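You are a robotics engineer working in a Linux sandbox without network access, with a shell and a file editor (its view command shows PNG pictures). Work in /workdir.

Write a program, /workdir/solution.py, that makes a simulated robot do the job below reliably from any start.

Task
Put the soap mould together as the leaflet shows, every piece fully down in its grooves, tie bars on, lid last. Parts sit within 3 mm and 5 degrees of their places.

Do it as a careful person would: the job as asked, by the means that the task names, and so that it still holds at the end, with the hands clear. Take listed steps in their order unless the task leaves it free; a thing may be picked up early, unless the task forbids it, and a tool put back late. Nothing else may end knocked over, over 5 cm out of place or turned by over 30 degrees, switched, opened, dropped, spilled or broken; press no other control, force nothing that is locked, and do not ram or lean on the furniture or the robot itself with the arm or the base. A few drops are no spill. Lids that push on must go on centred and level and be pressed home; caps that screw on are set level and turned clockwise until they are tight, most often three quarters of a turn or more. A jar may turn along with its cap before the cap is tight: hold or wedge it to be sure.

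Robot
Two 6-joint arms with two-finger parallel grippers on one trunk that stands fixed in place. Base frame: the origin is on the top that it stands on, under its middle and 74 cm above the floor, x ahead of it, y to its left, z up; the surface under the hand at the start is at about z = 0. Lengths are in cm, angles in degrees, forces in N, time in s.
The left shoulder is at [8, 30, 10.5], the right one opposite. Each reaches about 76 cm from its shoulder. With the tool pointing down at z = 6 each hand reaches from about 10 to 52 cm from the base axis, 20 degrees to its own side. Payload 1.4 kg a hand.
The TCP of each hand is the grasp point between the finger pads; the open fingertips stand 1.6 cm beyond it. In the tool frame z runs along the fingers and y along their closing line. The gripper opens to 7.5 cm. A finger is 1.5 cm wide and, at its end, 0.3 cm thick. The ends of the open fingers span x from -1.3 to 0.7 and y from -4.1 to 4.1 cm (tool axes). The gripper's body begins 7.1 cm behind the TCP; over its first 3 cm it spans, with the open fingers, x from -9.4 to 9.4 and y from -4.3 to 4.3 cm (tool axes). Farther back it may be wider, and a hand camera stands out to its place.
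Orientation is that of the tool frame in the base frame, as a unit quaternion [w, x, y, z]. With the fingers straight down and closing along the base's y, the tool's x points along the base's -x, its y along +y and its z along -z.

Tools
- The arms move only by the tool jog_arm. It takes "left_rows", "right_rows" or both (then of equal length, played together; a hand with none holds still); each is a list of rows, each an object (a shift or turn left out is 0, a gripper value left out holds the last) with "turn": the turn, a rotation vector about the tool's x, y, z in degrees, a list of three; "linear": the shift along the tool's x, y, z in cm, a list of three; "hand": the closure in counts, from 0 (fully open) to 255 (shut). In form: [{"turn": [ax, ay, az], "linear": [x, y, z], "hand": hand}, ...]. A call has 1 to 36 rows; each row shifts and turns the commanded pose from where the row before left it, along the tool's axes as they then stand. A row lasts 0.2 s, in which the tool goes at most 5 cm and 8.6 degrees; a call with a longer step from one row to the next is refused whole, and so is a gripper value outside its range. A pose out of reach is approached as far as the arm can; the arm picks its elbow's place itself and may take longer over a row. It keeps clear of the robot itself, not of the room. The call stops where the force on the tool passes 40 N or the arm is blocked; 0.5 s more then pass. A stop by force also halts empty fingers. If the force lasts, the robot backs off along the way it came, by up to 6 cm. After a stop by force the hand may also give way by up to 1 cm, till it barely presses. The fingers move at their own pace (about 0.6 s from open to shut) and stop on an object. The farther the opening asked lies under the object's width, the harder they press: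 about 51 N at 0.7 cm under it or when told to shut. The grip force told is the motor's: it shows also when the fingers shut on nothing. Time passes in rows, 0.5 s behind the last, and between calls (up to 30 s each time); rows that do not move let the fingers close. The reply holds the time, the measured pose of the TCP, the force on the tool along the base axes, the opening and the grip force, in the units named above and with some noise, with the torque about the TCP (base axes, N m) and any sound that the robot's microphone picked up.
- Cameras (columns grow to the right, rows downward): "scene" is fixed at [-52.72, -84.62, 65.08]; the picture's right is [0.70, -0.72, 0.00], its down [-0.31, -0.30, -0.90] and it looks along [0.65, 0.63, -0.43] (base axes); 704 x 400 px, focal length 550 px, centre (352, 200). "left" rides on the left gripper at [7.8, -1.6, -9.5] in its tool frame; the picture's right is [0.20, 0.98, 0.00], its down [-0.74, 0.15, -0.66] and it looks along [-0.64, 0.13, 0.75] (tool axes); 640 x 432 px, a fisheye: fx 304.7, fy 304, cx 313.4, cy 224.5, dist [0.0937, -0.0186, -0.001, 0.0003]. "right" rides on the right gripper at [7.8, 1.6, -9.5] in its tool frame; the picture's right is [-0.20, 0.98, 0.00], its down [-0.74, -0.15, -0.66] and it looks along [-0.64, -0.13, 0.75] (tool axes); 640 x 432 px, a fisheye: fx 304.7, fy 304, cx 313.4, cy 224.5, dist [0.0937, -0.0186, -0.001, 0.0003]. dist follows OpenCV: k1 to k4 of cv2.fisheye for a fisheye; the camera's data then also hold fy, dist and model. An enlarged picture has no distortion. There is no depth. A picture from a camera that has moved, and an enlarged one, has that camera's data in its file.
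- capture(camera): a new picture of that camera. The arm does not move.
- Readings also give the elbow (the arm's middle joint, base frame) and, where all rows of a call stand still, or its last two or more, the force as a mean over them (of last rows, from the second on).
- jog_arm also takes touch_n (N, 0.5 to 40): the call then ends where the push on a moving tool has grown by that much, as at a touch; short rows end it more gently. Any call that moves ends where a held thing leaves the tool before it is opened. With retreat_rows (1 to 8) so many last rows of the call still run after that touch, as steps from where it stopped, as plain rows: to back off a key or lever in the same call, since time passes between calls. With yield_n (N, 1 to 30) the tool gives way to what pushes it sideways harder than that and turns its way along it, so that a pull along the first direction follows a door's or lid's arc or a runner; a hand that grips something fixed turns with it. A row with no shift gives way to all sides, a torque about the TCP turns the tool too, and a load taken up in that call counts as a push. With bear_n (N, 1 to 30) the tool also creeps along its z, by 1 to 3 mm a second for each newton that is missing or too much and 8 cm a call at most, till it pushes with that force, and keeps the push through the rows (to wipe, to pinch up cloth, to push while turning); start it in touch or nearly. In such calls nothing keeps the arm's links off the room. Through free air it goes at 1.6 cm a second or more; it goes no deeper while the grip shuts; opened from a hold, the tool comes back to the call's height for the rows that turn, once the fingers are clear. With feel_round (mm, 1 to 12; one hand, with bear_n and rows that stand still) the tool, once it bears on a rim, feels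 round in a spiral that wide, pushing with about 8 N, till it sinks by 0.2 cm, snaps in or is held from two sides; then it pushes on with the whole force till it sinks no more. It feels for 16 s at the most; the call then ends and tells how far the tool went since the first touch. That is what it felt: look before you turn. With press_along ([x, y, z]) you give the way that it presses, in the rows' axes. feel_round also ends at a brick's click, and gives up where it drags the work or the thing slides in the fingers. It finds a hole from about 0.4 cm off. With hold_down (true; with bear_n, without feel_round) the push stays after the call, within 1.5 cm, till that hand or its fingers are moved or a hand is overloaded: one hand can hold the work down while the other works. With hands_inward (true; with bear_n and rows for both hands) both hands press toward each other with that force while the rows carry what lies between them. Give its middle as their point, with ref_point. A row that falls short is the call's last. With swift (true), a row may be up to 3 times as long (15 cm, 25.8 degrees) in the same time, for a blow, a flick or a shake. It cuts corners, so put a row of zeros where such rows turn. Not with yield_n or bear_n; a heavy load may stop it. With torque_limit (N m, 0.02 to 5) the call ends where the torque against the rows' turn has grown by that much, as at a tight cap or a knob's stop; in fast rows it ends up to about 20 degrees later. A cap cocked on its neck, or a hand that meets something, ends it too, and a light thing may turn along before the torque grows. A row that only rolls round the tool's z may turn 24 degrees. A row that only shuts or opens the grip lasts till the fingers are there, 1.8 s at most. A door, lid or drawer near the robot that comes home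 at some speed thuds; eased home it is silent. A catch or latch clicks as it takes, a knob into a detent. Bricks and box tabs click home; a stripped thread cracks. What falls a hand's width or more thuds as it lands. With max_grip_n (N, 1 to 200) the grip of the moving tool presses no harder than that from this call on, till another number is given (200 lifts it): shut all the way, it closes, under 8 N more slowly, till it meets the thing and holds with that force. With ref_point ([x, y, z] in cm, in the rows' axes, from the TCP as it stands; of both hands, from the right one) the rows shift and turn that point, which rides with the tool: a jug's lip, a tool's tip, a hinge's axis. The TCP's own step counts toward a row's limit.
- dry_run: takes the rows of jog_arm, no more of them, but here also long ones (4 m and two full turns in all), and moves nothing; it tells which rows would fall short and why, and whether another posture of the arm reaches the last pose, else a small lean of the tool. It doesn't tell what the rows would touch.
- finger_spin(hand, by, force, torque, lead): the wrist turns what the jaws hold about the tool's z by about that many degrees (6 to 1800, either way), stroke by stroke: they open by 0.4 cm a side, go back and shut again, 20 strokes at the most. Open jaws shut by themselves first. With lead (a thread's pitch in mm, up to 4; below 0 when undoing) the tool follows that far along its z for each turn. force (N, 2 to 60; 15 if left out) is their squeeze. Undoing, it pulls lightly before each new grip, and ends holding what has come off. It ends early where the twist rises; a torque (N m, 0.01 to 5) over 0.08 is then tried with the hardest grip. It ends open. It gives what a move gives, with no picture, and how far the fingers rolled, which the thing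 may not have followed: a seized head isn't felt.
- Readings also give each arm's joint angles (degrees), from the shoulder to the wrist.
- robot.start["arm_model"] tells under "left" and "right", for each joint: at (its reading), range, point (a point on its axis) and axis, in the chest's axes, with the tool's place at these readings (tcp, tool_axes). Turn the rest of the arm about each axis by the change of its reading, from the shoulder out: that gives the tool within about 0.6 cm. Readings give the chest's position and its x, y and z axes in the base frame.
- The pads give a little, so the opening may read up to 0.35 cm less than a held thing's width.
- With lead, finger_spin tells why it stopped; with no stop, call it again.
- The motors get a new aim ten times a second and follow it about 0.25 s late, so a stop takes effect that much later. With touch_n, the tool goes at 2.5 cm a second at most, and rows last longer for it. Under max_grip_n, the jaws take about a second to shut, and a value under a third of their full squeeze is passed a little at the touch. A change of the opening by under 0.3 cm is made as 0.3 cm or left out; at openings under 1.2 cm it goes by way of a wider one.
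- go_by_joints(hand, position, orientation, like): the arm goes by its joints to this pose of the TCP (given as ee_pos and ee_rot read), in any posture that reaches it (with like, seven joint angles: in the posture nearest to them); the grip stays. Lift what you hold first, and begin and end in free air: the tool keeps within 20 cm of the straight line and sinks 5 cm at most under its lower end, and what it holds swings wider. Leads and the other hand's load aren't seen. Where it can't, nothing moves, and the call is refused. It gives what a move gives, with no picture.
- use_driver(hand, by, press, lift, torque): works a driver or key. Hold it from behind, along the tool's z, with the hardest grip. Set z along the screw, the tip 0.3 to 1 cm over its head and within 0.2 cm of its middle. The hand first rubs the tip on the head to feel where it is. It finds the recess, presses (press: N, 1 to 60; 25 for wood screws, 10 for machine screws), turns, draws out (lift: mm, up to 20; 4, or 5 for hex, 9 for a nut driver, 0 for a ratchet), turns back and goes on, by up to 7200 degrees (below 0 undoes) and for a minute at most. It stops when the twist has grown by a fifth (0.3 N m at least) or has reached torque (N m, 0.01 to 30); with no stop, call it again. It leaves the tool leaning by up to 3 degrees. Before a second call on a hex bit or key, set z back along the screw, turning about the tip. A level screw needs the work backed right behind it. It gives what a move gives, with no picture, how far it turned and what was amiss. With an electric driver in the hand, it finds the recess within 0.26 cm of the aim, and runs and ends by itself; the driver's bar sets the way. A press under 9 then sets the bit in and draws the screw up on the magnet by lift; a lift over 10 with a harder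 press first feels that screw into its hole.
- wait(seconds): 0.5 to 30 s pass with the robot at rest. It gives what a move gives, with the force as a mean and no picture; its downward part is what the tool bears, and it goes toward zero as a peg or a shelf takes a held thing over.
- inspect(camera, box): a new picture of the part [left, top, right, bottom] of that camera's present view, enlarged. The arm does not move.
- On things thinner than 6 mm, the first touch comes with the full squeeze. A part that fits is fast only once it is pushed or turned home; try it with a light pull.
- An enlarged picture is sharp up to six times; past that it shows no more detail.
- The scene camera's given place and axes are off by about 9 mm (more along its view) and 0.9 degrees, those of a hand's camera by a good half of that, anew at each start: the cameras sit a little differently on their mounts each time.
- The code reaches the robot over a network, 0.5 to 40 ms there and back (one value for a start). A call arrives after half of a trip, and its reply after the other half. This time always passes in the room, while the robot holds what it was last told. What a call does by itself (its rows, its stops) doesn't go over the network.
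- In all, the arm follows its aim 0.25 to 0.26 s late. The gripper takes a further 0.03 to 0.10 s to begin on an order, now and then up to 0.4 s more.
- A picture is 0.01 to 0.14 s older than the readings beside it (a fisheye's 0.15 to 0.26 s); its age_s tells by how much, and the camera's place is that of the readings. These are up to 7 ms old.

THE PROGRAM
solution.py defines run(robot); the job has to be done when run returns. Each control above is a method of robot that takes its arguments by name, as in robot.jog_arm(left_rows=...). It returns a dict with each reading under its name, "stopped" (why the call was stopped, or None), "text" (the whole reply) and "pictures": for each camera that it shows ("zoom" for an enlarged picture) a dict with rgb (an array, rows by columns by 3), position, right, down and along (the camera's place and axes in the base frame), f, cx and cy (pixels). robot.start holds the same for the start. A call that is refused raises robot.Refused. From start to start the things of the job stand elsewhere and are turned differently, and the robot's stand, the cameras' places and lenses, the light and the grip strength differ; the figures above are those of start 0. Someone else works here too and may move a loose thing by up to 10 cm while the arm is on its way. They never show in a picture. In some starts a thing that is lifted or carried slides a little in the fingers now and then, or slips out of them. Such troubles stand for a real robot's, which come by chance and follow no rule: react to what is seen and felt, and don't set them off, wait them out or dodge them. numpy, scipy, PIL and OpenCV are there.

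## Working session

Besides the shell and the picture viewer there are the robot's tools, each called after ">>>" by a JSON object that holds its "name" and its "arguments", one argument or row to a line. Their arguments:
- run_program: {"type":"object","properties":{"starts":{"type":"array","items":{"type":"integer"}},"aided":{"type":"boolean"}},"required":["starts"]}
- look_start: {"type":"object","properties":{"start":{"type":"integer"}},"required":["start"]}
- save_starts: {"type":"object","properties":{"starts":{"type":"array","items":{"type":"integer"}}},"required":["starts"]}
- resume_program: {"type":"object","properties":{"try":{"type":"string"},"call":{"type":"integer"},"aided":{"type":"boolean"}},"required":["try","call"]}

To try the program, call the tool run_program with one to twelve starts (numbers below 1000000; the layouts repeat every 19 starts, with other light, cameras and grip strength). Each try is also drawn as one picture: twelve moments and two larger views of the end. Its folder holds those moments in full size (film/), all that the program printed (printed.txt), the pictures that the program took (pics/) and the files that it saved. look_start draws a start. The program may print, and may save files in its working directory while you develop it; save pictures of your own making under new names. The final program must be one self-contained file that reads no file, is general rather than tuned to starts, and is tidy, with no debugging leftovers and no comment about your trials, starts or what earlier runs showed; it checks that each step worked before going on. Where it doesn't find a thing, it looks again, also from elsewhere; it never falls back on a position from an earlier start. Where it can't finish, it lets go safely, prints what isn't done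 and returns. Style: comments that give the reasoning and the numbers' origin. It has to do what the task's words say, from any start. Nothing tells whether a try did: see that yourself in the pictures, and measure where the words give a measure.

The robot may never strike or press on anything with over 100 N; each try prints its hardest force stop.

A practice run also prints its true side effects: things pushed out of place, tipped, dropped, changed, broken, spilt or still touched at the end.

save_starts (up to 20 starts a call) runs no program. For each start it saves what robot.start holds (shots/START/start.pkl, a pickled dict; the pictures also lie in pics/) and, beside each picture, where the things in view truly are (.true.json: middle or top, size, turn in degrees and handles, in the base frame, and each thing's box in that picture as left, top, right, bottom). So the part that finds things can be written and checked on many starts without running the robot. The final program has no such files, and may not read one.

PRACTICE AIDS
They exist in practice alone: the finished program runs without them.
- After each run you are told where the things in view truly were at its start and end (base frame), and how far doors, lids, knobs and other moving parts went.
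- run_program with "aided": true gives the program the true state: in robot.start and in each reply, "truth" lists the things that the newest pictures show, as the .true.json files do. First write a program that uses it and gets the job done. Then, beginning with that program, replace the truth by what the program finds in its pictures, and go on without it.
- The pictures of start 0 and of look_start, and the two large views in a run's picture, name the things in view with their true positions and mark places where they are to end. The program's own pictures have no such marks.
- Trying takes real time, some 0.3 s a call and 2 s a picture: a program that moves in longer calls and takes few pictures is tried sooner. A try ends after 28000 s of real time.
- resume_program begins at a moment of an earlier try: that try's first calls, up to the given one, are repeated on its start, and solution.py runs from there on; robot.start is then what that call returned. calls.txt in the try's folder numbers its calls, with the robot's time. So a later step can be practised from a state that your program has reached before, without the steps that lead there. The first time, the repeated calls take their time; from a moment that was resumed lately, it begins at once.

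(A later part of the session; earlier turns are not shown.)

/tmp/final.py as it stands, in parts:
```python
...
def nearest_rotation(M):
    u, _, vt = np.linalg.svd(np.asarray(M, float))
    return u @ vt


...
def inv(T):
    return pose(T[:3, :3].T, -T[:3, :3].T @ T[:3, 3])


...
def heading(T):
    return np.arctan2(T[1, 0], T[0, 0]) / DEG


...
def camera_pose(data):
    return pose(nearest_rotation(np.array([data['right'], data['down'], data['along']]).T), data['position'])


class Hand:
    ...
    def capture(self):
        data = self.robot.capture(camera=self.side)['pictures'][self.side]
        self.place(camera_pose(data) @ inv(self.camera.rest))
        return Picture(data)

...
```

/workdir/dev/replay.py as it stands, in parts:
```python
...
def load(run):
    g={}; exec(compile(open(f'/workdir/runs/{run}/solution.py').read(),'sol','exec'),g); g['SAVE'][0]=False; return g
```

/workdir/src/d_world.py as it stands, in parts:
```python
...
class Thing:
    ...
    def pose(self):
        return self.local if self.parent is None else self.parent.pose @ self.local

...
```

```bash
cd /workdir; cat dev/harness.py; cat dev/mk.sh; cat dev/rs.py; ls runs/050_start213; sed -n 300,420p runs/050_start213/calls.txt | tr '\n' ';' | cut -c1-3000
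```

```text
# ======== dev harness
import pickle,time,traceback
LOG=[]; SAVE=[True]; NOTE=[]; ROB=[None]
def note(*a): NOTE.append(' '.join(str(x) for x in a))
class Rec:
    def __init__(s,robot): s.r=robot; s.start=robot.start; s.Refused=robot.Refused; LOG.append(('start',{},robot.start)); s.truth=robot.start.get('truth'); s.n=0
    def __getattr__(s,n):
        def f(**k):
            if s.n>=CAP[0]: raise Cap()
            r=getattr(s.r,n)(**k); s.n+=1
            if 'truth' in r and n=='capture': s.truth=r['truth']
            if r.get('stopped'): print('STOPPED',s.n,r['stopped']); note('STOPPED',s.n,r['text'])
            LOG.append((n,k,{a:b for a,b in r.items() if a!='pictures'}|({'pictures':{c:{a:b for a,b in p.items() if a!='rgb'} for c,p in r['pictures'].items()}} if 'pictures' in r else {}))); return r
        return f
def wrapm(cls,name):
    def d(g):
        old=getattr(cls,name); setattr(cls,name,lambda self,*a,**k: g(old,self,*a,**k))
    return d
@wrapm(Hand,'look')
def _(old,self,*a,**k):
    before=self.camera.pose; fit=old(self,*a,**k); n=self.robot.n
    drop=[t.name for t in self.world.known() if t not in fit.traced and t.paint!='grip']
    note('     look',n,self.side,'%.2f %d'%fit.support(),'inn',tw(inv(before)@self.camera.pose),'chi %.1f'%np.linalg.norm(fit.step),drop or '')
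    if SAVE[0]:
        ims=[overlay(fit,0,1.48)[:639]]+[cv2.resize(overlay(fit,i,1),(639,639)) for i in range(1,len(fit.edges))]
        cv2.imwrite('o%03d.jpg'%n,np.hstack(ims),[1,80])
    return fit
def show(s,tag):
    T=s.now(); h=s.hand
    note(' ',h.robot.n,tag,'far',s.at(s.far)-s.far,'near',s.at(s.near)-s.near,'roll %.1f'%np.degrees(T[2,1]),'F',h.force,'tilt',np.array([np.degrees(t.local[2,1]) for t in s.job.sides]).round(1))
@wrapm(Seating,'look')
def _(old,s,*a,**k):
    if s.seen is s.hand.command: return
    p=s.at(s.far)[1],s.at(s.near)[1]; old(s,*a,**k); show(s,'look (%.2f %.2f)'%p); NOTE[-1]+=' '+truth_note(s.job,s.part)
@wrapm(Seating,'move')
def _(old,s,*a,**k): old(s,*a,**k); show(s,'move')
PECK=[]
@wrapm(Seating,'sinks')
def _(old,s,*a,**k):
    b=s.now(); r=old(s,*a,**k); PECK.append('+' if r else '-'); note('  trial',r,'depth %.2f'%(a[1]-s.at(a[0])[2])); return r
@wrapm(Hand,'hop')
def _(old,h,j,moved=JOINT_SETS[-1]):
    b=h.joints.copy(); r=old(h,j,moved); note('       hop',h.robot.n,moved,((j-b)/DEG).round(2),'miss',((h.joints-j)/DEG).round(2)); return r
@wrapm(Job,'look_in_hand')
def _(old,s,hand,*a,**k):
    b=hand.held.local; r=old(s,hand,*a,**k); d=tw(inv(b)@hand.held.local).round(3)
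    if np.abs(d).max()>0: note('     inhand',d,'w',hand.opening)
    if np.abs(d[:3]).max()>.35 or np.abs(d[3:]).max()>3: print('SLID',hand.robot.n,hand.held.name,d)
    return r
SNAP={}; JOB=[None]
@wrapm(Job,'__init__')
def _(old,s,*a,**k): old(s,*a,**k); JOB[0]=s
@wrapm(Hand,'capture')
def _(old,h,*a,**k):
    p=old(h,*a,**k); SNAP[h.robot.n]=snapshot(JOB[0]); return p
def truth_note(job,part):
    tr=ROB[0].truth
    if not tr: return ''
    for o in tr:
        if o['name']=='soap mould base': TB[0]=o
    nm={'side':'grooved side','lid':'mould lid'}.get(part.name,part.name); c=apply(part.pose,(part.shape.bounds[0]+part.shape.bounds[1])/2)
    os_=[o for o in tr if o['name']==nm]
    if not os_ or not TB[0]: return ''
    o=min(os_,key=lambda o:np.linalg.norm(o['centre']-c)); B=truth_pose(TB[0])
    if abs(wrap(heading(B)-heading(job.base.pose)))>90: B=B@turn(z=180)
    return 'ERR %s tilt %s/%.0f'%(apply(inv(job.base.pose),c)-apply(inv(B),o['centre']),o['tilt'],np.degrees(np.arccos(min(1,part.pose[2,2]))))
TB=[None]
@wrapm(Hand,'grip')
def _(old,h,*a,**k): old(h,*a,**k); note('  grip',h.robot.n,a,h.opening,h.squeeze)
@wrapm(Job,'approach')
def _(old,s,hand,thing,grasp,*a,**k):
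    r=old(s,hand,thing,grasp,*a,**k); note('  approach',hand.robot.n,thing.name,r,tw(inv(thing.pose@grasp)@hand.pose),'grasp',grasp[:3,3],round(heading(grasp))); return r
@wrapm(Job,'find_again')
def _(old,s,hand,thing,*a,**k):
    n=hand.robot.n; t=time.process_time(); note('FIND',n,thing.name); b=thing.pose if thing.known else np.eye(4); r=old(s,hand,thing,*a,**k)
    note('  found',tw(inv(b)@thing.pose),'cpu %.0f'%(time.process_time()-t),truth_err(s,hand,thing,n))
    if thing in s.thin+[s.base,s.rack,s.stand] or hand.robot.n-n>13 or gap(b,thing.pose)[0]>1.5: print('FIND',n,hand.robot.n,thing.name,thing.parent is not None,'lean %.0f'%lean_of(thing),truth_err(s,hand,thing,n))
    return r
def truth_err(job,hand,part,n):
    nm={'side':'grooved side','lid':'mould lid'}.get(part.name,part.name); tr=[o for _,_,r in LOG[n:] for o in r.get('truth',[]) if o['name']==nm]
    anchor=job.rack if hand is job.right else job.stand
    A=[o for o in ROB[0].start.get('truth',[]) if ('dividers b' if anchor is job.rack else 'sides b') in o['name']]
    if not tr or not A or not anchor.known: return ''
    A=truth_pose(dict(A[0],name='x')); A=min((A@turn(z=a) for a in (0,90,180,270)),key=lambda A:gap(A,anchor.pose)[1])
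    c=apply(A@inv(anchor.pose)@part.pose,part.shape.bounds.mean(0)); o=min(tr,key=lambda o:np.linalg.norm(o['centre']-c))
    return 'err %s tilt %.0f/%d'%(c-o['centre'],np.degrees(np.arccos(min(1,part.pose[2,2]))),o['tilt'])
for _n in('nudge','put_back','hook','pass_over'):
    def _w(old,s,hand,*a,_n=_n,**k): print(_n.upper(),hand.robot.n); note('FIND',hand.robot.n,_n); return old(s,hand,*a,**k)
    wrapm(Job,_n)(_w)
@wrapm(Job,'best_grasp')
def _(old,s,hand,part,grasps,*a,**k):
    r=old(s,hand,part,grasps,*a,**k); i=[j for j,g in enumerate(grasps) if g is r]; note('  best',hand.robot.n,part.name,i,'of',len(grasps),'lean %.0f'%lean_of(part))
    return r
@wrapm(Job,'sits')
def _(old,s,hand,part,place):
    r=old(s,hand,part,place); note('  sits',hand.robot.n,r,tw(inv(place)@part.local),truth_note(s,part)); return r
_disc=discover
def discover(hand,picture,thing,*a,**k):
    r=_disc(hand,picture,thing,*a,**k); note('  discover',hand.robot.n,thing.name,r,*((thing.pose[:3,3],round(heading(thing.pose)),thing.pose[2,:3]) if r else ())); return r
_steps=Job.steps; SUM=[]
def steps(job): return list(steps2(job))
def steps2(job):
    for name,step in _steps(job):
        def f(name=name,step=step):
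            note('=====',name,ROB[0].n); PECK.clear(); n=ROB[0].n
            try: return step()
            except Exception: note(traceback.format_exc()); raise
            finally:
                if PECK: SUM.append('%s%s'%(name[0],''.join(PECK)+str(ROB[0].n-n)))
                if name=='placing the base': SUM.append('B(%.0f,%.0f,%.0f)'%(*job.base.pose[:2,3],heading(job.base.pose)))
                note('  placed',[(t.name[0],*tw(inv(t.rest)@t.local).round(2).tolist()) for t in job.base.family()[1:]][-1:])
        yield name,f
Job.steps=steps
_run=run
CAP=[1500]
class Cap(BaseException): pass
def run(robot):
    ROB[0]=Rec(robot)
    try: _run(ROB[0])
    except (Exception,Cap): print(ROB[0].n,''.join(traceback.format_exc().splitlines(True)[-4:])); note(traceback.format_exc())
    finally: print(' '.join(SUM)); pickle.dump(LOG,open('log.pkl','wb')); pickle.dump(SNAP,open('snaps.pkl','wb')); open('note.txt','w').write('\n'.join(NOTE))
#!/bin/bash
cd /workdir; cat src/[a-z]_*.py dev/tools.py dev/harness.py "$@" > solution.py; python3 -m py_compile solution.py && wc -l solution.py
# rs.py run call extra.py : builds a solution that resumes with the state of that capture; extra.py defines todo(job)
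import sys,pickle,zlib,base64,numpy as np,os
run,n=sys.argv[1],int(sys.argv[2]); d=f'/workdir/runs/{run}/'
st=dict(pickle.load(open(d+'log.pkl','rb'))[0][2]); st['pictures']={c:dict(p,rgb=np.zeros_like(p['rgb'])) for c,p in st['pictures'].items()}
blob=base64.b64encode(zlib.compress(pickle.dumps((st,pickle.load(open(d+'snaps.pkl','rb'))[n]))))
open('/tmp/xr.py','w').write(f'''
import zlib,base64
ST,SN=pickle.loads(zlib.decompress(base64.b64decode({blob!r})))
_ri=Rec.__init__
def _rinit(s,robot): _ri(s,robot); s.start=ST; LOG[0]=('start',{{}},ST)
Rec.__init__=_rinit
@wrapm(Job,'__init__')
def _(old,s,*a,**k):
    old(s,*a,**k); restore(s,SN); s.wall=s.stand.pose[1,3]+WALL_Y
    s.done={{t for t in s.world.things if t.parent is s.base}}; s.handled={{t for t in s.thin if t.parent is None}}|s.done
_s2=Job.steps
Job.steps=lambda job: todo(job,_s2(job))
'''+open(sys.argv[3]).read())
os.system('bash /workdir/dev/mk.sh /tmp/xr.py')
calls.txt
film
film.png
pics
printed.txt
solution.py
300 378.3 s capture;301 385.3 s jog_arm;302 385.3 s capture;303 393.9 s jog_arm;304 393.9 s capture;305 398.4 s jog_arm;306 398.4 s capture;307 404.9 s jog_arm;308 404.9 s capture;309 414.6 s jog_arm;310 414.6 s capture;311 420.2 s jog_arm;312 420.2 s capture;313 422.8 s jog_arm;314 422.8 s capture;315 427.4 s jog_arm;316 431.9 s jog_arm;317 431.9 s capture;318 435.0 s jog_arm;319 436.5 s jog_arm;320 438.0 s jog_arm;321 439.5 s jog_arm;322 439.5 s capture;323 440.8 s inspect;324 442.6 s jog_arm;325 443.5 s jog_arm;326 444.6 s jog_arm;327 445.8 s jog_arm;328 447.3 s jog_arm;329 447.3 s capture;330 448.5 s jog_arm;331 452.3 s jog_arm;332 452.3 s capture;333 459.3 s jog_arm;334 459.3 s capture;335 470.7 s jog_arm;336 470.7 s capture;337 473.8 s jog_arm;338 475.4 s jog_arm;339 476.9 s jog_arm;340 478.4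 s jog_arm;341 479.3 s jog_arm;342 480.5 s jog_arm;343 481.5 s jog_arm;344 483.0 s jog_arm;345 483.0 s capture;346 486.9 s jog_arm;347 486.9 s capture;348 493.8 s jog_arm;349 493.8 s capture;350 503.7 s jog_arm;351 503.7 s capture;352 506.6 s jog_arm;353 508.1 s jog_arm;354 509.6 s jog_arm;355 511.1 s jog_arm;356 511.1 s capture;357 512.3 s inspect;358 514.0 s jog_arm;359 515.5 s jog_arm;360 517.0 s jog_arm;361 518.5 s jog_arm;362 518.5 s capture;363 519.7 s inspect;364 521.4 s jog_arm;365 522.3 s jog_arm;366 523.2 s jog_arm;367 524.1 s jog_arm;368 525.1 s jog_arm;369 525.1 s capture;370 526.4 s inspect;371 527.5 s jog_arm;372 529.0 s jog_arm;373 530.5 s jog_arm;374 532.0 s jog_arm;375 533.5 s jog_arm;376 534.5 s jog_arm;377 535.6 s jog_arm;378 537.2 s jog_arm;379 537.2 s capture;380 541.1 s jog_arm;381 541.1 s capture;382 548.0 s jog_arm;383 548.0 s capture;384 553.1 s jog_arm;385 554.8 s jog_arm;386 555.7 s jog_arm;387 556.7 s jog_arm;388 559.6 s jog_arm;389 561.3 s jog_arm;390 561.3 s capture;391 564.4 s jog_arm;392 565.3 s jog_arm;393 567.6 s jog_arm;394 568.9 s jog_arm;395 570.9 s jog_arm;396 575.4 s jog_arm;
```

```bash
cd /workdir; cat > solution.py <<'EOF'
import pickle, numpy as np
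def run(robot):
    s = robot.start
    for k in s:
        if k.startswith('right') or k in ('clock','stopped'):
            print(k, s[k])
    print(s.get('text'))
    r = robot.wait(seconds=1)
    print('wait', r['right_wrist_force'], r['right_torque'], r['right_ee_pos'])
    r = robot.capture(camera='right')
    for o in r.get('truth', []):
        print({k: o[k] for k in o if k in ('name','centre','tilt','turn','top','size')})
    r = robot.capture(camera='scene')
    r = robot.capture(camera='left')
EOF
```

```text
(no output)
```

>>> {"name": "resume_program", "arguments": {
  "try": "050_start213",
  "call": 249,
  "aided": true
}}

```text
start 213: the program ran to its end; ended at 311 s after 4 calls; force stops 0; side effects: mould divider4 is still touched; picture: runs/052_start213/film.png
truly, at the start (base frame, cm): soap mould base middle [30.3, 7.3, 1.3], turned -172.0 degrees; grooved side middle [40.7, 49.6, 6.0], turned -7.0 degrees; grooved side middle [40.1, 44.2, 6.0], turned 173.0 degrees; mould lid middle [38.9, 33.9, 3.4], turned -7.0 degrees; end board middle [50.5, -26.5, 4.4], turned 0.0 degrees; end board middle [45.9, -26.5, 4.4], turned 0.0 degrees; divider middle [41.3, -26.5, 4.2], turned 0.0 degrees; divider middle [36.7, -26.5, 4.2], turned 0.0 degrees; divider middle [32.1, -26.5, 4.2], turned 0.0 degrees; divider middle [27.5, -26.5, 4.2], turned 0.0 degrees; divider middle [22.9, -26.5, 4.2], turned 0.0 degrees; tie bar middle [24.7, -36.0, 2.2], turned 103.0 degrees; tie bar middle [21.4, -42.3, 2.2], turned 95.0 degrees; soap mould dividers board middle [36.5, -31.5, 1.5], turned -90.0 degrees; soap mould sides board middle [39.6, 39.7, 1.5], turned -97.0 degrees; leaflet middle [64.5, 2.0, 13.3], turned -90.0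 degrees
truly, at the end (base frame, cm): soap mould base middle [27.2, 6.3, 1.3], turned 148.0 degrees; grooved side middle [29.9, 10.5, 5.8], turned -32.0 degrees; grooved side middle [24.5, 2.2, 5.8], turned 148.0 degrees; mould lid middle [38.9, 33.9, 3.4], turned -6.0 degrees; end board middle [38.6, -0.9, 5.6], turned -33.0 degrees; end board middle [15.8, 13.6, 5.6], turned -33.0 degrees; divider middle [41.3, -26.5, 4.2], turned 0.0 degrees; divider middle [36.7, -26.5, 4.2], turned 0.0 degrees; divider middle [32.1, -26.5, 4.2], turned 0.0 degrees; divider middle [27.5, -26.5, 4.2], turned 0.0 degrees; divider middle [20.0, 11.3, 13.8], turned -34.0 degrees; tie bar middle [24.7, -36.0, 2.2], turned 103.0 degrees; tie bar middle [21.4, -42.3, 2.2], turned 95.0 degrees; soap mould sides board middle [39.6, 39.7, 1.5], turned -96.0 degrees
stopped None
clock 309.2
right_ee_pos [20.1, 12.03, 16.26]
right_ee_rot [0.105, -0.461, 0.878, 0.072]
right_wrist_force [-0.1, -0.6, 0.8]
right_torque [-0.05, -0.05, -0.01]
right_width 0.31
right_finger_force 57.7
right_joint angles [70.8, 41.2, 0.0, 38.5, 85.8, 92.2, 15.2]
right_elbow [12.38, -11.72, 30.41]
right joints allow a turn about the tool's z of [100.0, -140.0]
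clock: 309.2
left_ee_pos: [21.68, 35.93, 20.29]
left_ee_rot: [0.134, -0.151, 0.979, 0.026]
left_wrist_force: [-0.5, -0.4, 0.7]
left_torque: [0.01, 0.0, 0.02]
left_width: 7.46
left_finger_force: 0.0
left_joint angles: [-20.1, -23.9, 0.0, 104.4, 83.8, 89.9, -2.6]
left_elbow: [-2.2, 27.0, 34.6]
right_ee_pos: [20.1, 12.03, 16.26]
right_ee_rot: [0.105, -0.461, 0.878, 0.072]
right_wrist_force: [-0.1, -0.6, 0.8]
right_torque: [-0.05, -0.05, -0.01]
right_width: 0.31
right_finger_force: 57.7
right_joint angles: [70.8, 41.2, 0.0, 38.5, 85.8, 92.2, 15.2]
right_elbow: [12.38, -11.72, 30.41]
right joints allow a turn about the tool's z of: [100.0, -140.0]
chest position: [0.01, -0.01, 10.48]
chest axes: [[1.0, 0.0, 0.0], [0.0, 1.0, 0.0], [0.0, 0.0, 1.0]]
wait [0.8, 0.7, -0.3] [-0.03, -0.03, -0.01] [20.1, 12.03, 16.26]
{'name': 'soap mould base', 'centre': [27.2, 6.3, 1.3], 'size': [37.0, 15.0, 2.6], 'tilt': 0}
{'name': 'grooved side', 'centre': [29.9, 10.5, 5.8], 'size': [33.0, 1.4, 9.2], 'tilt': 0}
{'name': 'grooved side', 'centre': [24.5, 2.2, 5.8], 'size': [33.0, 1.4, 9.2], 'tilt': 0}
{'name': 'mould lid', 'centre': [38.9, 33.9, 3.4], 'size': [27.8, 11.3, 4.0], 'tilt': 0}
{'name': 'end board', 'centre': [38.6, -0.9, 5.6], 'size': [1.0, 9.6, 6.0], 'tilt': 0}
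{'name': 'end board', 'centre': [15.8, 13.6, 5.6], 'size': [1.0, 9.6, 6.0], 'tilt': 0}
{'name': 'divider', 'centre': [41.3, -26.5, 4.2], 'size': [0.4, 9.6, 5.5], 'tilt': 0}
{'name': 'divider', 'centre': [36.7, -26.5, 4.2], 'size': [0.4, 9.6, 5.5], 'tilt': 0}
{'name': 'divider', 'centre': [32.1, -26.5, 4.2], 'size': [0.4, 9.6, 5.5], 'tilt': 0}
{'name': 'divider', 'centre': [27.5, -26.5, 4.2], 'size': [0.4, 9.6, 5.5], 'tilt': 0}
{'name': 'divider', 'centre': [20.0, 11.3, 13.8], 'size': [0.4, 9.6, 5.5], 'tilt': 12}
{'name': 'tie bar', 'centre': [24.7, -36.0, 2.2], 'size': [2.2, 12.8, 1.5], 'tilt': 0}
{'name': 'tie bar', 'centre': [21.4, -42.3, 2.2], 'size': [2.2, 12.8, 1.5], 'tilt': 0}
{'name': 'soap mould sides board', 'centre': [39.6, 39.7, 1.5], 'size': [25.0, 35.0, 3.0], 'tilt': 0}
```

>>> {"name": "resume_program", "arguments": {
  "try": "050_start213",
  "call": 247,
  "aided": true
}}

```text
start 213: the program ran to its end; ended at 309 s after 4 calls; force stops 0; side effects: mould divider4 is still touched; picture: runs/053_start213/film.png
truly, at the start (base frame, cm): soap mould base middle [30.3, 7.3, 1.3], turned -172.0 degrees; grooved side middle [40.7, 49.6, 6.0], turned -7.0 degrees; grooved side middle [40.1, 44.2, 6.0], turned 173.0 degrees; mould lid middle [38.9, 33.9, 3.4], turned -7.0 degrees; end board middle [50.5, -26.5, 4.4], turned 0.0 degrees; end board middle [45.9, -26.5, 4.4], turned 0.0 degrees; divider middle [41.3, -26.5, 4.2], turned 0.0 degrees; divider middle [36.7, -26.5, 4.2], turned 0.0 degrees; divider middle [32.1, -26.5, 4.2], turned 0.0 degrees; divider middle [27.5, -26.5, 4.2], turned 0.0 degrees; divider middle [22.9, -26.5, 4.2], turned 0.0 degrees; tie bar middle [24.7, -36.0, 2.2], turned 103.0 degrees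; tie bar middle [21.4, -42.3, 2.2], turned 95.0 degrees; soap mould dividers board middle [36.5, -31.5, 1.5], turned -90.0 degrees; soap mould sides board middle [39.6, 39.7, 1.5], turned -97.0 degrees; leaflet middle [64.5, 2.0, 13.3], turned -90.0 degrees
truly, at the end (base frame, cm): soap mould base middle [27.2, 6.3, 1.3], turned 148.0 degrees; grooved side middle [30.0, 10.7, 5.8], turned -32.0 degrees; grooved side middle [24.5, 2.2, 5.8], turned 148.0 degrees; mould lid middle [38.9, 33.9, 3.4], turned -6.0 degrees; end board middle [38.6, -0.9, 5.6], turned -33.0 degrees; end board middle [15.8, 13.6, 5.6], turned -33.0 degrees; divider middle [41.3, -26.5, 4.2], turned 0.0 degrees; divider middle [36.7, -26.5, 4.2], turned 0.0 degrees; divider middle [32.1, -26.5, 4.2], turned 0.0 degrees; divider middle [27.5, -26.5, 4.2], turned 0.0 degrees; divider middle [20.1, 11.4, 12.2], turned -34.0 degrees; tie bar middle [24.7, -36.0, 2.2], turned 103.0 degrees; tie bar middle [21.4, -42.3, 2.2], turned 95.0 degrees; soap mould sides board middle [39.6, 39.7, 1.5], turned -96.0 degrees; leaflet middle [64.5, 2.0, 13.3], turned -90.0 degrees
_pos [19.95, 12.27, 14.59]
right_ee_rot [0.115, -0.461, 0.876, 0.08]
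right_wrist_force [1.1, 0.5, 11.5]
right_torque [0.09, -0.18, -0.02]
right_width 0.31
right_finger_force 57.7
right_joint angles [71.1, 36.9, 0.0, 50.2, 77.0, 92.4, 15.3]
right_elbow [11.78, -13.12, 31.61]
right joints allow a turn about the tool's z of [100.0, -140.0]
clock: 307.1
left_ee_pos: [21.68, 35.93, 20.29]
left_ee_rot: [0.134, -0.151, 0.979, 0.026]
left_wrist_force: [-0.5, -0.4, 0.7]
left_torque: [0.01, 0.0, 0.02]
left_width: 7.46
left_finger_force: 0.0
left_joint angles: [-20.1, -23.9, 0.0, 104.4, 83.8, 89.9, -2.6]
left_elbow: [-2.2, 27.0, 34.6]
right_ee_pos: [19.95, 12.27, 14.59]
right_ee_rot: [0.115, -0.461, 0.876, 0.08]
right_wrist_force: [1.1, 0.5, 11.5]
right_torque: [0.09, -0.18, -0.02]
right_width: 0.31
right_finger_force: 57.7
right_joint angles: [71.1, 36.9, 0.0, 50.2, 77.0, 92.4, 15.3]
right_elbow: [11.78, -13.12, 31.61]
right joints allow a turn about the tool's z of: [100.0, -140.0]
chest position: [0.01, -0.01, 10.48]
chest axes: [[1.0, 0.0, 0.0001], [0.0, 1.0, 0.0001], [-0.0001, -0.0001, 1.0]]
wait [1.4, 0.9, 8.7] [0.09, -0.14, -0.02] [19.96, 12.28, 14.57]
{'name': 'soap mould base', 'centre': [27.2, 6.3, 1.3], 'size': [37.0, 15.0, 2.6], 'tilt': 0}
{'name': 'grooved side', 'centre': [30.0, 10.7, 5.8], 'size': [33.0, 1.4, 9.2], 'tilt': 2}
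{'name': 'grooved side', 'centre': [24.5, 2.2, 5.8], 'size': [33.0, 1.4, 9.2], 'tilt': 0}
{'name': 'mould lid', 'centre': [38.9, 33.9, 3.4], 'size': [27.8, 11.3, 4.0], 'tilt': 0}
{'name': 'end board', 'centre': [38.6, -0.9, 5.6], 'size': [1.0, 9.6, 6.0], 'tilt': 0}
{'name': 'end board', 'centre': [15.8, 13.6, 5.6], 'size': [1.0, 9.6, 6.0], 'tilt': 0}
{'name': 'divider', 'centre': [41.3, -26.5, 4.2], 'size': [0.4, 9.6, 5.5], 'tilt': 0}
{'name': 'divider', 'centre': [36.7, -26.5, 4.2], 'size': [0.4, 9.6, 5.5], 'tilt': 0}
{'name': 'divider', 'centre': [32.1, -26.5, 4.2], 'size': [0.4, 9.6, 5.5], 'tilt': 0}
{'name': 'divider', 'centre': [27.5, -26.5, 4.2], 'size': [0.4, 9.6, 5.5], 'tilt': 0}
{'name': 'divider', 'centre': [20.1, 11.4, 12.2], 'size': [0.4, 9.6, 5.5], 'tilt': 11}
{'name': 'tie bar', 'centre': [24.7, -36.0, 2.2], 'size': [2.2, 12.8, 1.5], 'tilt': 0}
{'name': 'tie bar', 'centre': [21.4, -42.3, 2.2], 'size': [2.2, 12.8, 1.5], 'tilt': 0}
{'name': 'soap mould sides board', 'centre': [39.6, 39.7, 1.5], 'size': [25.0, 35.0, 3.0], 'tilt': 0}
{'name': 'leaflet', 'centre': [64.5, 2.0, 13.3], 'size': [42.0, 19.3, 26.5], 'tilt': 0}
```

```bash
cd /workdir; cp old/final_a.py solution.py; ls runs/050_start213/pics | sed -n '500,680p' | tr '\n' ' '; cat > /tmp/cp.py <<'EOF'
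import json,glob,sys,numpy as np
sys.path.insert(0,'/workdir')
import solution as S
d='/workdir/runs/050_start213/pics/'
fs=sorted(glob.glob(d+'*_right.json'))
j0=json.load(open(fs[0])); print(fs[0], list(j0))
EOF
python3 /tmp/cp.py; cat start0/pics/000_right.json; cat dev/raw.py; python3 -c "
import pickle,glob
f=sorted(glob.glob('/workdir/runs/051_start213/log.pkl'))[0]
L=pickle.load(open(f,'rb')); print(L[0][2]['arm_model']['right'])"
```

```text
/workdir/runs/050_start213/pics/000_right.json ['position', 'right', 'down', 'along', 'f', 'cx', 'cy', 'fy', 'dist', 'model', 'age_s']
{"position": [32.21, -27.94, 21.74], "right": [0.2047, 0.9788, 0.0007], "down": [0.7561, -0.1586, 0.6349], "along": [0.6216, -0.1295, -0.7726], "f": 304.7, "cx": 313.4, "cy": 224.5, "fy": 304.0, "dist": [0.0937, -0.0186, -0.001, 0.0003], "model": "fisheye", "age_s": 0.247}import sys,pickle,numpy as np
run,lo,hi,side=sys.argv[1],int(sys.argv[2]),int(sys.argv[3]),sys.argv[4]
L=pickle.load(open(f'/workdir/runs/{run}/log.pkl','rb'))
for j in range(lo,hi+1):
    n,k,r=L[j]
    if n=='jog_arm': print(j,{a[:5]:(len(b) if isinstance(b,list) else b) for a,b in k.items()},r[side+'_ee_pos'],'F',r[side+'_wrist_force'],'w',r[side+'_width'],'q',[round(x) for i,x in enumerate(r[side+'_joint angles']) if i!=2],(r['stopped'] or '')[:50])
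{'at': [0.4, 26.21, 0.0, 73.5, 81.82, 89.55, 0.47], 'range': [[-148.0, 173.0], [-88.0, 118.0], [0.0, 0.0], [2.0, 175.0], [-88.0, 88.0], [2.0, 178.0], [-118.0, 118.0]], 'point': [[6.0, -30.0, -4.09], [8.0, -29.98, 0.0], [8.0, -29.98, 0.0], [19.66, -29.9, 23.69], [44.82, -29.73, 25.47], [48.57, -29.7, 17.96], [44.53, -29.71, 14.54]], 'axis': [[0.0, 0.0, 1.0], [-0.0069, 1.0, 0.0], [0.0, 0.0, 0.0], [-0.0069, 1.0, 0.0], [-0.0069, 1.0, 0.0], [-0.9996, -0.0069, 0.0268], [-0.0269, 0.0077, -0.9996]], 'slides': [False, False, False, False, False, False, False], 'tcp': [39.78, -29.6, 1.57], 'tool_axes': [[-0.9996, 0.0013, 0.0269], [0.0015, 1.0, 0.0077], [-0.0269, 0.0077, -0.9996]]}
```

```bash
cd /workdir; cat > /tmp/cp.py <<'EOF'
import json,glob,sys,numpy as np,os
sys.path.insert(0,'/workdir')
import solution as S
np.set_printoptions(precision=2,suppress=True)
d='/workdir/runs/050_start213/pics/'
fs=sorted(glob.glob(d+'*_right.json'))
rest=S.pose(S.nearest_rotation(np.array([[-0.2,0.98,0],[-0.74,-0.15,-0.66],[-0.64,-0.13,0.75]]).T),[7.8,1.6,-9.5])
for f in fs:
    n=int(os.path.basename(f)[:3])
    if n<225: continue
    j=json.load(open(f))
    T=S.camera_pose(j)@S.inv(rest)
    print(n,T[:3,3],'z',T[:3,2],'head %.1f'%S.heading(T))
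EOF
python3 /tmp/cp.py; ls runs/050_start213/pics | grep png | sed -n '60,200p' | tr '\n' ' '; grep -n -A70 "===== divider" runs/051_start213/note.txt | head -90 | cut -c1-220
```

```text
227 [38.67 -0.44 13.96] z [ 0.21  0.34 -0.92] head -124.0
230 [38.67 -0.44 13.95] z [ 0.21  0.34 -0.92] head -124.0
233 [38.71 -0.11 12.56] z [ 0.21  0.34 -0.92] head -123.8
236 [38.62 -0.04 12.44] z [ 0.21  0.34 -0.92] head -123.8
238 [38.64  0.02 10.8 ] z [ 0.21  0.34 -0.92] head -123.8
246 [38.92 -0.4  12.37] z [ 0.28  0.44 -0.85] head -124.9
252 [ 22.79 -26.41  13.33] z [ 0.02  0.55 -0.83] head -91.7
254 [ 22.78 -26.43   9.11] z [ 0.01  0.55 -0.83] head -92.2
257 [ 22.67 -26.44   5.1 ] z [ 0.    0.55 -0.83] head -92.0
261 [ 23.18 -25.71  15.26] z [ 0.02  0.54 -0.84] head -91.4
264 [19.45 11.09 16.65] z [ 0.27  0.47 -0.84] head -124.6
270 [20.28 12.58 14.41] z [ 0.16  0.3  -0.94] head -124.5
277 [20.   12.2  14.56] z [ 0.13  0.25 -0.96] head -125.3
287 [19.75 12.04 15.28] z [ 0.15  0.3  -0.94] head -125.3
289 [20.26 12.4  13.92] z [ 0.1   0.2  -0.97] head -125.1
292 [20.33 12.38 14.33] z [ 0.1   0.21 -0.97] head -125.3
297 [20.37 12.37 14.37] z [ 0.1   0.21 -0.97] head -125.4
304 [20.44 12.39 14.47] z [ 0.09  0.22 -0.97] head -125.6
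316 [20.23 12.5  14.66] z [ 0.1   0.21 -0.97] head -125.2
325 [24.06  4.6  13.4 ] z [-0.    0.11 -0.99] head -122.4
329 [27.31  6.75 17.61] z [ 0.06  0.12 -0.99] head 148.3
334 [27.36  7.01 18.46] z [ 0.1   0.14 -0.99] head -32.5
336 [ 31.16 -37.98  17.42] z [ 0.16 -0.03 -0.99] head 160.0
338 [ 37.96 -39.86  18.04] z [ 0.14 -0.03 -0.99] head 69.4
341 [ 34.97 -38.83  17.81] z [ 0.15 -0.03 -0.99] head -110.8
343 [ 20.38 -32.91  17.66] z [ 0.16 -0.02 -0.99] head 118.9
345 [ 19.28 -43.23  18.01] z [ 0.12 -0.1  -0.99] head -137.4
347 [ 26.16 -40.22  18.09] z [ 0.15 -0.04 -0.99] head 59.1
350 [ 44.31 -34.43  18.34] z [ 0.18 -0.01 -0.98] head -144.1
352 [ 48.07 -34.32  17.86] z [ 0.17  0.02 -0.98] head 82.3
354 [ 44.35 -35.24  16.88] z [ 0.14 -0.02 -0.99] head 124.7
357 [20.56 11.51 16.79] z [ 0.2   0.34 -0.92] head -124.4
363 [20.26 12.4  14.73] z [ 0.1   0.21 -0.97] head -124.3
370 [24.89  3.32 14.92] z [ 0.04  0.08 -1.  ] head -123.1
373 [26.54  7.24 17.85] z [ 0.07  0.16 -0.98] head 148.5
375 [27.    6.71 18.36] z [ 0.09  0.13 -0.99] head -33.4
378 [19.79 12.17 16.62] z [ 0.18  0.36 -0.92] head -124.0
387 [25.37  3.38 17.6 ] z [ 0.08  0.14 -0.99] head -123.3
389 [26.92  7.07 18.02] z [ 0.07  0.16 -0.98] head 148.0
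391 [26.98  6.79 18.45] z [ 0.09  0.13 -0.99] head -33.2
394 [19.87 12.18 16.32] z [ 0.18  0.35 -0.92] head -124.2
399 [20.11 12.2  12.73] z [ 0.07  0.16 -0.98] head -124.8
405 [20.42 12.5  14.  ] z [ 0.08  0.2  -0.98] head -125.2
412 [20.43 12.34 14.22] z [ 0.08  0.2  -0.98] head -125.4
423 [25.55  3.27 17.63] z [ 0.07  0.14 -0.99] head -123.4
425 [26.93  7.09 17.86] z [ 0.08  0.15 -0.99] head 148.1
427 [27.06  6.7  18.39] z [ 0.09  0.13 -0.99] head -33.5
435 [ 23.61 -25.47   8.29] z [ 0.    0.39 -0.92] head -91.2
212_right.png 216_right.png 217_zoom.png 223_right.png 224_zoom.png 227_right.png 228_zoom.png 230_right.png 231_zoom.png 233_right.png 236_right.png 238_right.png 246_right.png 252_right.png 254_right.png 257_right.png 261_right.png 264_right.png 270_right.png 271_zoom.png 277_right.png 278_zoom.png 287_right.png 289_right.png 290_zoom.png 292_right.png 293_zoom.png 297_right.png 298_zoom.png 304_right.png 305_zoom.png 316_right.png 317_zoom.png 325_right.png 329_right.png 334_right.png 336_right.png 338_right.png 341_right.png 343_right.png 345_right.png 347_right.png 350_right.png 352_right.png 354_right.png 357_right.png 363_right.png 364_zoom.png 370_right.png 373_right.png 375_right.png 378_right.png 387_right.png 389_right.png 391_right.png 394_right.png 399_right.png 400_zoom.png 405_right.png 406_zoom.png 412_right.png 413_zoom.png 423_right.png 425_right.png 427_right.png 435_right.png 221:===== divider 214
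222-  best 215 divider [0] of 8 lean -2
223-  best 216 divider [0] of 8 lean -2
224-     look 220 right 0.84 595 inn [ 0.29 -0.01  0.04 -0.13 -0.57 -0.01] chi 4.5 
225-     look 222 right 0.80 544 inn [-0.01  0.03  0.07  0.11  0.1   0.02] chi 2.9 ['divider']
226-     look 224 right 0.80 378 inn [ 0.08 -0.05  0.03 -0.07 -0.1   0.15] chi 4.2 ['divider']
227-  approach 224 divider True [-0.06 -0.1  -0.01 -0.25 -0.19 -0.1 ] grasp [0.   0.   3.85] 180
228-  grip 225 (0,) 0.31 58.0
229-     look 228 right 0.90 652 inn [-0.02 -0.04  0.02 -0.02 -0.05 -0.19] chi 2.9 
230-     look 231 right 0.93 781 inn [-0.04  0.   -0.18 -0.04  0.08 -0.04] chi 5.5 
231-       hop 232 [1 1 1 1 1 1] [ -1.77  11.11 -13.37  12.49  -3.3    0.13] miss [ 0.16  0.88 -1.46  1.02  0.81  0.3 ]
232-       hop 233 [1 0 0 0 0 0] [0.16 0.   0.   0.   0.   0.  ] miss [ 0.    0.04  0.29 -0.29  0.07  0.36]
233-     look 235 right 0.90 1015 inn [-0.02 -0.03  0.04 -0.07 -0.14 -0.01] chi 3.6 
234-  235 look (-0.01 0.12) far [ 0.04 -0.07  6.13] near [0.2  0.07 7.89] roll -0.5 F [-0.7 -1.1 -1.3] tilt [-0.8  0.7] ERR [-0.    0.03 -0.07] tilt 11/11
235-       hop 236 [1 1 1 1 0 1] [ 0.18 -1.    1.01 -0.4   0.   -0.64] miss [-0.18  0.91 -0.27  0.35 -0.15 -0.45]
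236-       hop 237 [1 1 1 1 0 0] [ 0.14 -0.89  0.23 -0.32  0.    0.  ] miss [ 0.05 -0.01  0.12 -0.19 -0.03  0.07]
237-       hop 238 [1 0 0 0 0 0] [-0.08  0.    0.    0.    0.    0.  ] miss [ 0.05 -0.23  0.71 -0.49 -0.05  0.02]
238-       hop 239 [1 0 0 0 0 0] [-0.06  0.    0.    0.    0.    0.  ] miss [ 0.03 -0.01  0.    0.   -0.01  0.  ]
239-     look 241 right 0.89 1021 inn [ 0.02 -0.01 -0.07  0.    0.23 -0.16] chi 5.0 
240-  241 look (0.03 -0.02) far [-0.25  0.18  6.19] near [-0.1   0.15  7.9 ] roll -0.5 F [0.5 2.8 0.4] tilt [-0.5  0.6] ERR [ 0.02 -0.03 -0.04] tilt 11/10
241-       hop 242 [1 0 0 0 0 0] [-0.23  0.    0.    0.    0.    0.  ] miss [ 0.01 -0.01 -0.28  0.44  0.    0.05]
242-     look 244 right 0.88 1049 inn [-0.   -0.02  0.01 -0.02 -0.04  0.01] chi 2.3 
243-  244 look (-0.02 -0.00) far [-0.27 -0.05  6.3 ] near [-0.11 -0.02  8.02] roll -0.5 F [ 0.2 -1.1 -1.1] tilt [-0.2  0.6] ERR [-0.05  0.03 -0.02] tilt 11/10
244-       hop 245 [1 0 0 0 0 0] [0.05 0.   0.   0.   0.   0.  ] miss [-0.05  0.   -0.09 -0.11  0.    0.01]
245-     look 247 right 0.89 1034 inn [-0.   -0.01  0.   -0.01 -0.01  0.02] chi 1.8 
246-  247 look (-0.02 0.00) far [-0.15 -0.01  6.33] near [-0.    0.03  8.02] roll -0.4 F [-0.2 -0.6 -0.2] tilt [-0.   0.6] ERR [ 0.02 -0.04 -0.1 ] tilt 11/10
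247-  248 move far [ 0.05 -0.04  4.96] near [ 0.2  -0.01  6.62] roll -0.3 F [0.7 1.8 0.6] tilt [-0.   0.6]
248-     look 249 right 0.91 879 inn [ 0.01  0.01 -0.01 -0.05  0.03 -0.02] chi 2.1 
249-  249 look (-0.04 -0.01) far [ 0.06 -0.03  4.98] near [ 0.2  -0.    6.62] roll -0.3 F [0.7 1.8 0.6] tilt [0.1 0.5] ERR [ 0.01  0.   -0.07] tilt 11/10
250-  trial True depth 0.92
251-  250 move far [ 0.02 -0.04  3.38] near [0.17 0.   5.06] roll -0.4 F [1.1 2.5 0.7] tilt [0.1 0.5]
252-     look 251 right 0.92 829 inn [ 0.02 -0.04 -0.01  0.12 -0.05  0.04] chi 3.7 
253-  251 look (-0.04 0.00) far [-0.13 -0.03  3.35] near [0.02 0.   5.04] roll -0.3 F [1.1 2.5 0.7] tilt [ 0.1 -1.7] ERR [ 0.01 -0.03 -0.09] tilt 11/10
254-  trial True depth 0.86
255-  252 move far [-0.19  0.04  3.58] near [-0.19  0.02  3.63] roll 0.6 F [1.  3.1 0.2] tilt [ 0.1 -1.7]
256-  253 move far [-0.22  0.11  2.62] near [-0.22  0.1   2.57] roll 0.6 F [ 1.6  1.8 -0.5] tilt [ 0.1 -1.7]
257-  254 move far [-0.17  0.11  1.67] near [-0.17  0.09  1.52] roll 0.7 F [0.9 1.5 0.9] tilt [ 0.1 -1.7]
258-  255 move far [-0.07  0.1   0.49] near [-0.07  0.09  0.28] roll 0.5 F [ 0.5 -0.9 -0.4] tilt [ 0.1 -1.7]
259-  grip 257 (2.11,) 2.11 0.0
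260-     look 259 right 0.93 804 inn [ 0.   -0.04 -0.08 -0.08 -0.09 -0.12] chi 5.3 
261-  sits 259 True [-0.15  0.06 -0.01 -0.06  0.09 -0.25] ERR [-0.02 -0.1  -0.05] tilt 0/0
262-  placed [('d', -0.15, 0.06, -0.01, -0.06, 0.09, -0.25)]
263:===== divider 259
264-  best 260 divider [0] of 8 lean 0
265-  best 261 divider [0] of 8 lean 0
266-     look 265 right 0.88 644 inn [ 0.16  0.01  0.08 -0.02 -0.1   0.09] chi 4.5 
267-     look 267 right 0.86 612 inn [ 0.13  0.05  0.01  0.02 -0.18  0.05] chi 4.2 
268-     look 269 right 0.81 497 inn [-0.02 -0.01  0.03 -0.02  0.03 -0.12] chi 3.1 
269-  approach 269 divider True [ 0.12  0.    0.08 -0.1  -0.11  0.15] grasp [0.   0.   3.85] 180
270-  grip 270 (0,) 0.31 58.3
271-     look 273 right 0.86 674 inn [-0.03 -0.04  0.01 -0.05 -0.   -0.02] chi 2.2 
272-     look 276 right 0.93 789 inn [-0.02  0.   -0.08  0.04  0.19  0.01] chi 3.7 
273-       hop 277 [1 1 1 1 1 1] [ -1.78  11.35 -13.19  12.42  -2.29  -0.01] miss [-0.12  0.69 -1.34  0.28  0.79 -0.33]
274-       hop 278 [1 1 1 1 0 0] [ 0.52 -0.31  0.68  0.32  0.    0.  ] miss [-0.01  0.31 -0.14  0.15 -0.06  0.39]
275-     look 280 right 0.90 1121 inn [ 0.02  0.08  0.07 -0.09 -0.26 -0.01] chi 3.9 
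276-  280 look (0.02 0.04) far [-0.2  -0.1   6.24] near [-0.04 -0.01  7.98] roll -0.9 F [ 1.  -0.3  1.1] tilt [-0.4  0.6] ERR [ 0.05 -0.02  0.03] tilt 11/10
277-       hop 281 [1 0 0 0 0 0] [0.11 0.   0.   0.   0.   0.  ] miss [-0.11  0.    0.06 -0.01  0.    0.  ]
278-       hop 282 [1 0 0 0 0 0] [0.11 0.   0.   0.   0.   0.  ] miss [-0.1   0.    0.11 -0.13  0.    0.  ]
279-       hop 283 [1 1 1 1 0 0] [ 0.09 -0.72  0.69 -0.62  0.    0.  ] miss [ 0.05  0.68  0.05  0.03 -0.02  0.03]
280-       hop 284 [1 1 1 1 0 0] [-0.06 -0.95  0.38 -0.41  0.    0.  ] miss [ 0.02  0.46 -0.27  0.2  -0.07 -0.09]
281-     look 286 right 0.91 1097 inn [-0.01 -0.01  0.04  0.06  0.09 -0.06] chi 2.7 
282-  286 look (0.03 0.08) far [-0.19  0.1   6.16] near [-0.05  0.14  7.81] roll -0.7 F [0.6 2.6 1.3] tilt [-0.3  0.6] ERR [-0.03  0.01  0.01] tilt 11/10
283-       hop 287 [1 1 1 1 0 0] [-0.13 -0.53  0.33 -0.23  0.    0.  ] miss [ 0.09 -0.45  0.65 -0.36  0.01 -0.01]
284-       hop 288 [1 0 0 0 0 0] [-0.06  0.    0.    0.    0.    0.  ] miss [ 0.05  0.    0.    0.    0.   -0.01]
285-     look 290 right 0.90 1088 inn [-0.02  0.01  0.02  0.01  0.09 -0.01] chi 2.3 
286-  290 look (0.03 0.07) far [-0.31  0.06  6.42] near [-0.18  0.11  7.98] roll -0.6 F [ 0.5  1.5 -0.1] tilt [-0.5  0.8] ERR [ 0.04 -0.03  0.03] tilt 10/9
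287-       hop 291 [1 0 0 0 0 0] [-0.09  0.    0.    0.    0.    0.  ] miss [-0.07 -0.04  0.06 -0.02  0.   -0.16]
288-       hop 292 [1 0 0 0 0 0] [0.09 0.   0.   0.   0.   0.  ] miss [-0.04  0.01  0.   -0.06  0.04  0.18]
289-     look 294 right 0.90 1109 inn [-0.02  0.    0.03  0.03 -0.04  0.02] chi 2.6 
290-  294 look (-0.04 0.03) far [-0.29 -0.05  6.35] near [-0.16  0.01  7.91] roll -0.6 F [0.9 1.3 0.6] tilt [-0.4  0.7] ERR [ 0.06 -0.05  0.06] tilt 10/9
291-       hop 295 [1 0 0 0 0 0] [0.05 0.   0.   0.   0.   0.  ] miss [-0.05  0.02 -0.11  0.09  0.01  0.  ]
292-       hop 296 [1 0 0 0 0 0] [0.06 0.   0.   0.   0.   0.  ] miss [-0.06  0.   -0.    0.    0.    0.  ]
293-       hop 297 [1 0 0 0 0 0] [0.06 0.   0.   0.   0.   0.  ] miss [-0.06  0.01 -0.02  0.11 -0.2  -0.14]
294-       hop 298 [1 1 1 1 0 0] [-0.05  0.08 -0.15 -0.14  0.    0.  ] miss [ 0.04 -0.08 -0.1   0.19  0.1   0.  ]
295-  299 move far [0.1  0.01 5.25] near [0.21 0.04 6.67] roll -0.4 F [1.4 1.9 2.1] tilt [-0.4  0.7]
296-     look 300 right 0.93 950 inn [-0.01  0.04 -0.06  0.06  0.06 -0.06] chi 2.6 
297-  300 look (0.01 0.04) far [0.08 0.08 5.32] near [0.19 0.12 6.75] roll -0.4 F [1.4 1.9 2.1] tilt [-0.3  0.7] ERR [ 0.03 -0.03  0.07] tilt 10/9
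298-  301 move far [0.01 0.01 4.76] near [0.13 0.06 6.22] roll -0.5 F [-0.1  1.4  0.6] tilt [-0.3  0.7]
299-     look 302 right 0.93 969 inn [-0.01 -0.05  0.01 -0.04  0.02 -0.  ] chi 2.5 
300-  302 look (0.01 0.06) far [0.02 0.   4.7 ] near [0.13 0.04 6.15] roll -0.5 F [-0.1  1.4  0.6] tilt [-0.3  0.4] ERR [-0.03 -0.05  0.06] tilt 10/9
301-  trial True depth 1.20
302-       hop 303 [1 0 0 0 0 0] [-0.05  0.    0.    0.    0.    0.  ] miss [ 0.05  0.03 -0.08  0.13  0.02  0.  ]
303-     look 304 right 0.93 968 inn [-0.01  0.   -0.01 -0.01  0.01  0.02] chi 1.4 
304-  304 look (-0.01 0.03) far [0.02 0.   4.69] near [0.13 0.04 6.15] roll -0.4 F [-0.8  1.1  1.3] tilt [-0.2  0.5] ERR [-0.02 -0.05  0.05] tilt 10/9
305-  305 move far [ 0.05 -0.02  3.34] near [0.15 0.   4.78] roll -0.4 F [0.6 2.  0.8] tilt [-0.2  0.5]
306-     look 306 right 0.92 908 inn [ 0.03 -0.03 -0.03  0.01 -0.07 -0.03] chi 3.1 
307-  306 look (-0.02 0.00) far [-0.08  0.    3.35] near [0.03 0.02 4.79] roll -0.4 F [0.6 2.  0.8] tilt [-0.2 -1.9] ERR [-0.01  0.01  0.01] tilt 10/9
308-  trial True depth 1.11
309-  307 move far [-0.09  0.02  3.34] near [-0.09 -0.    3.43] roll 0.5 F [1.1 2.4 0.5] tilt [-0.2 -1.9]
310-  308 move far [-0.07  0.05  1.89] near [-0.07  0.01  1.86] roll 0.6 F [0.6 0.8 0.4] tilt [-0.2 -1.9]
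```

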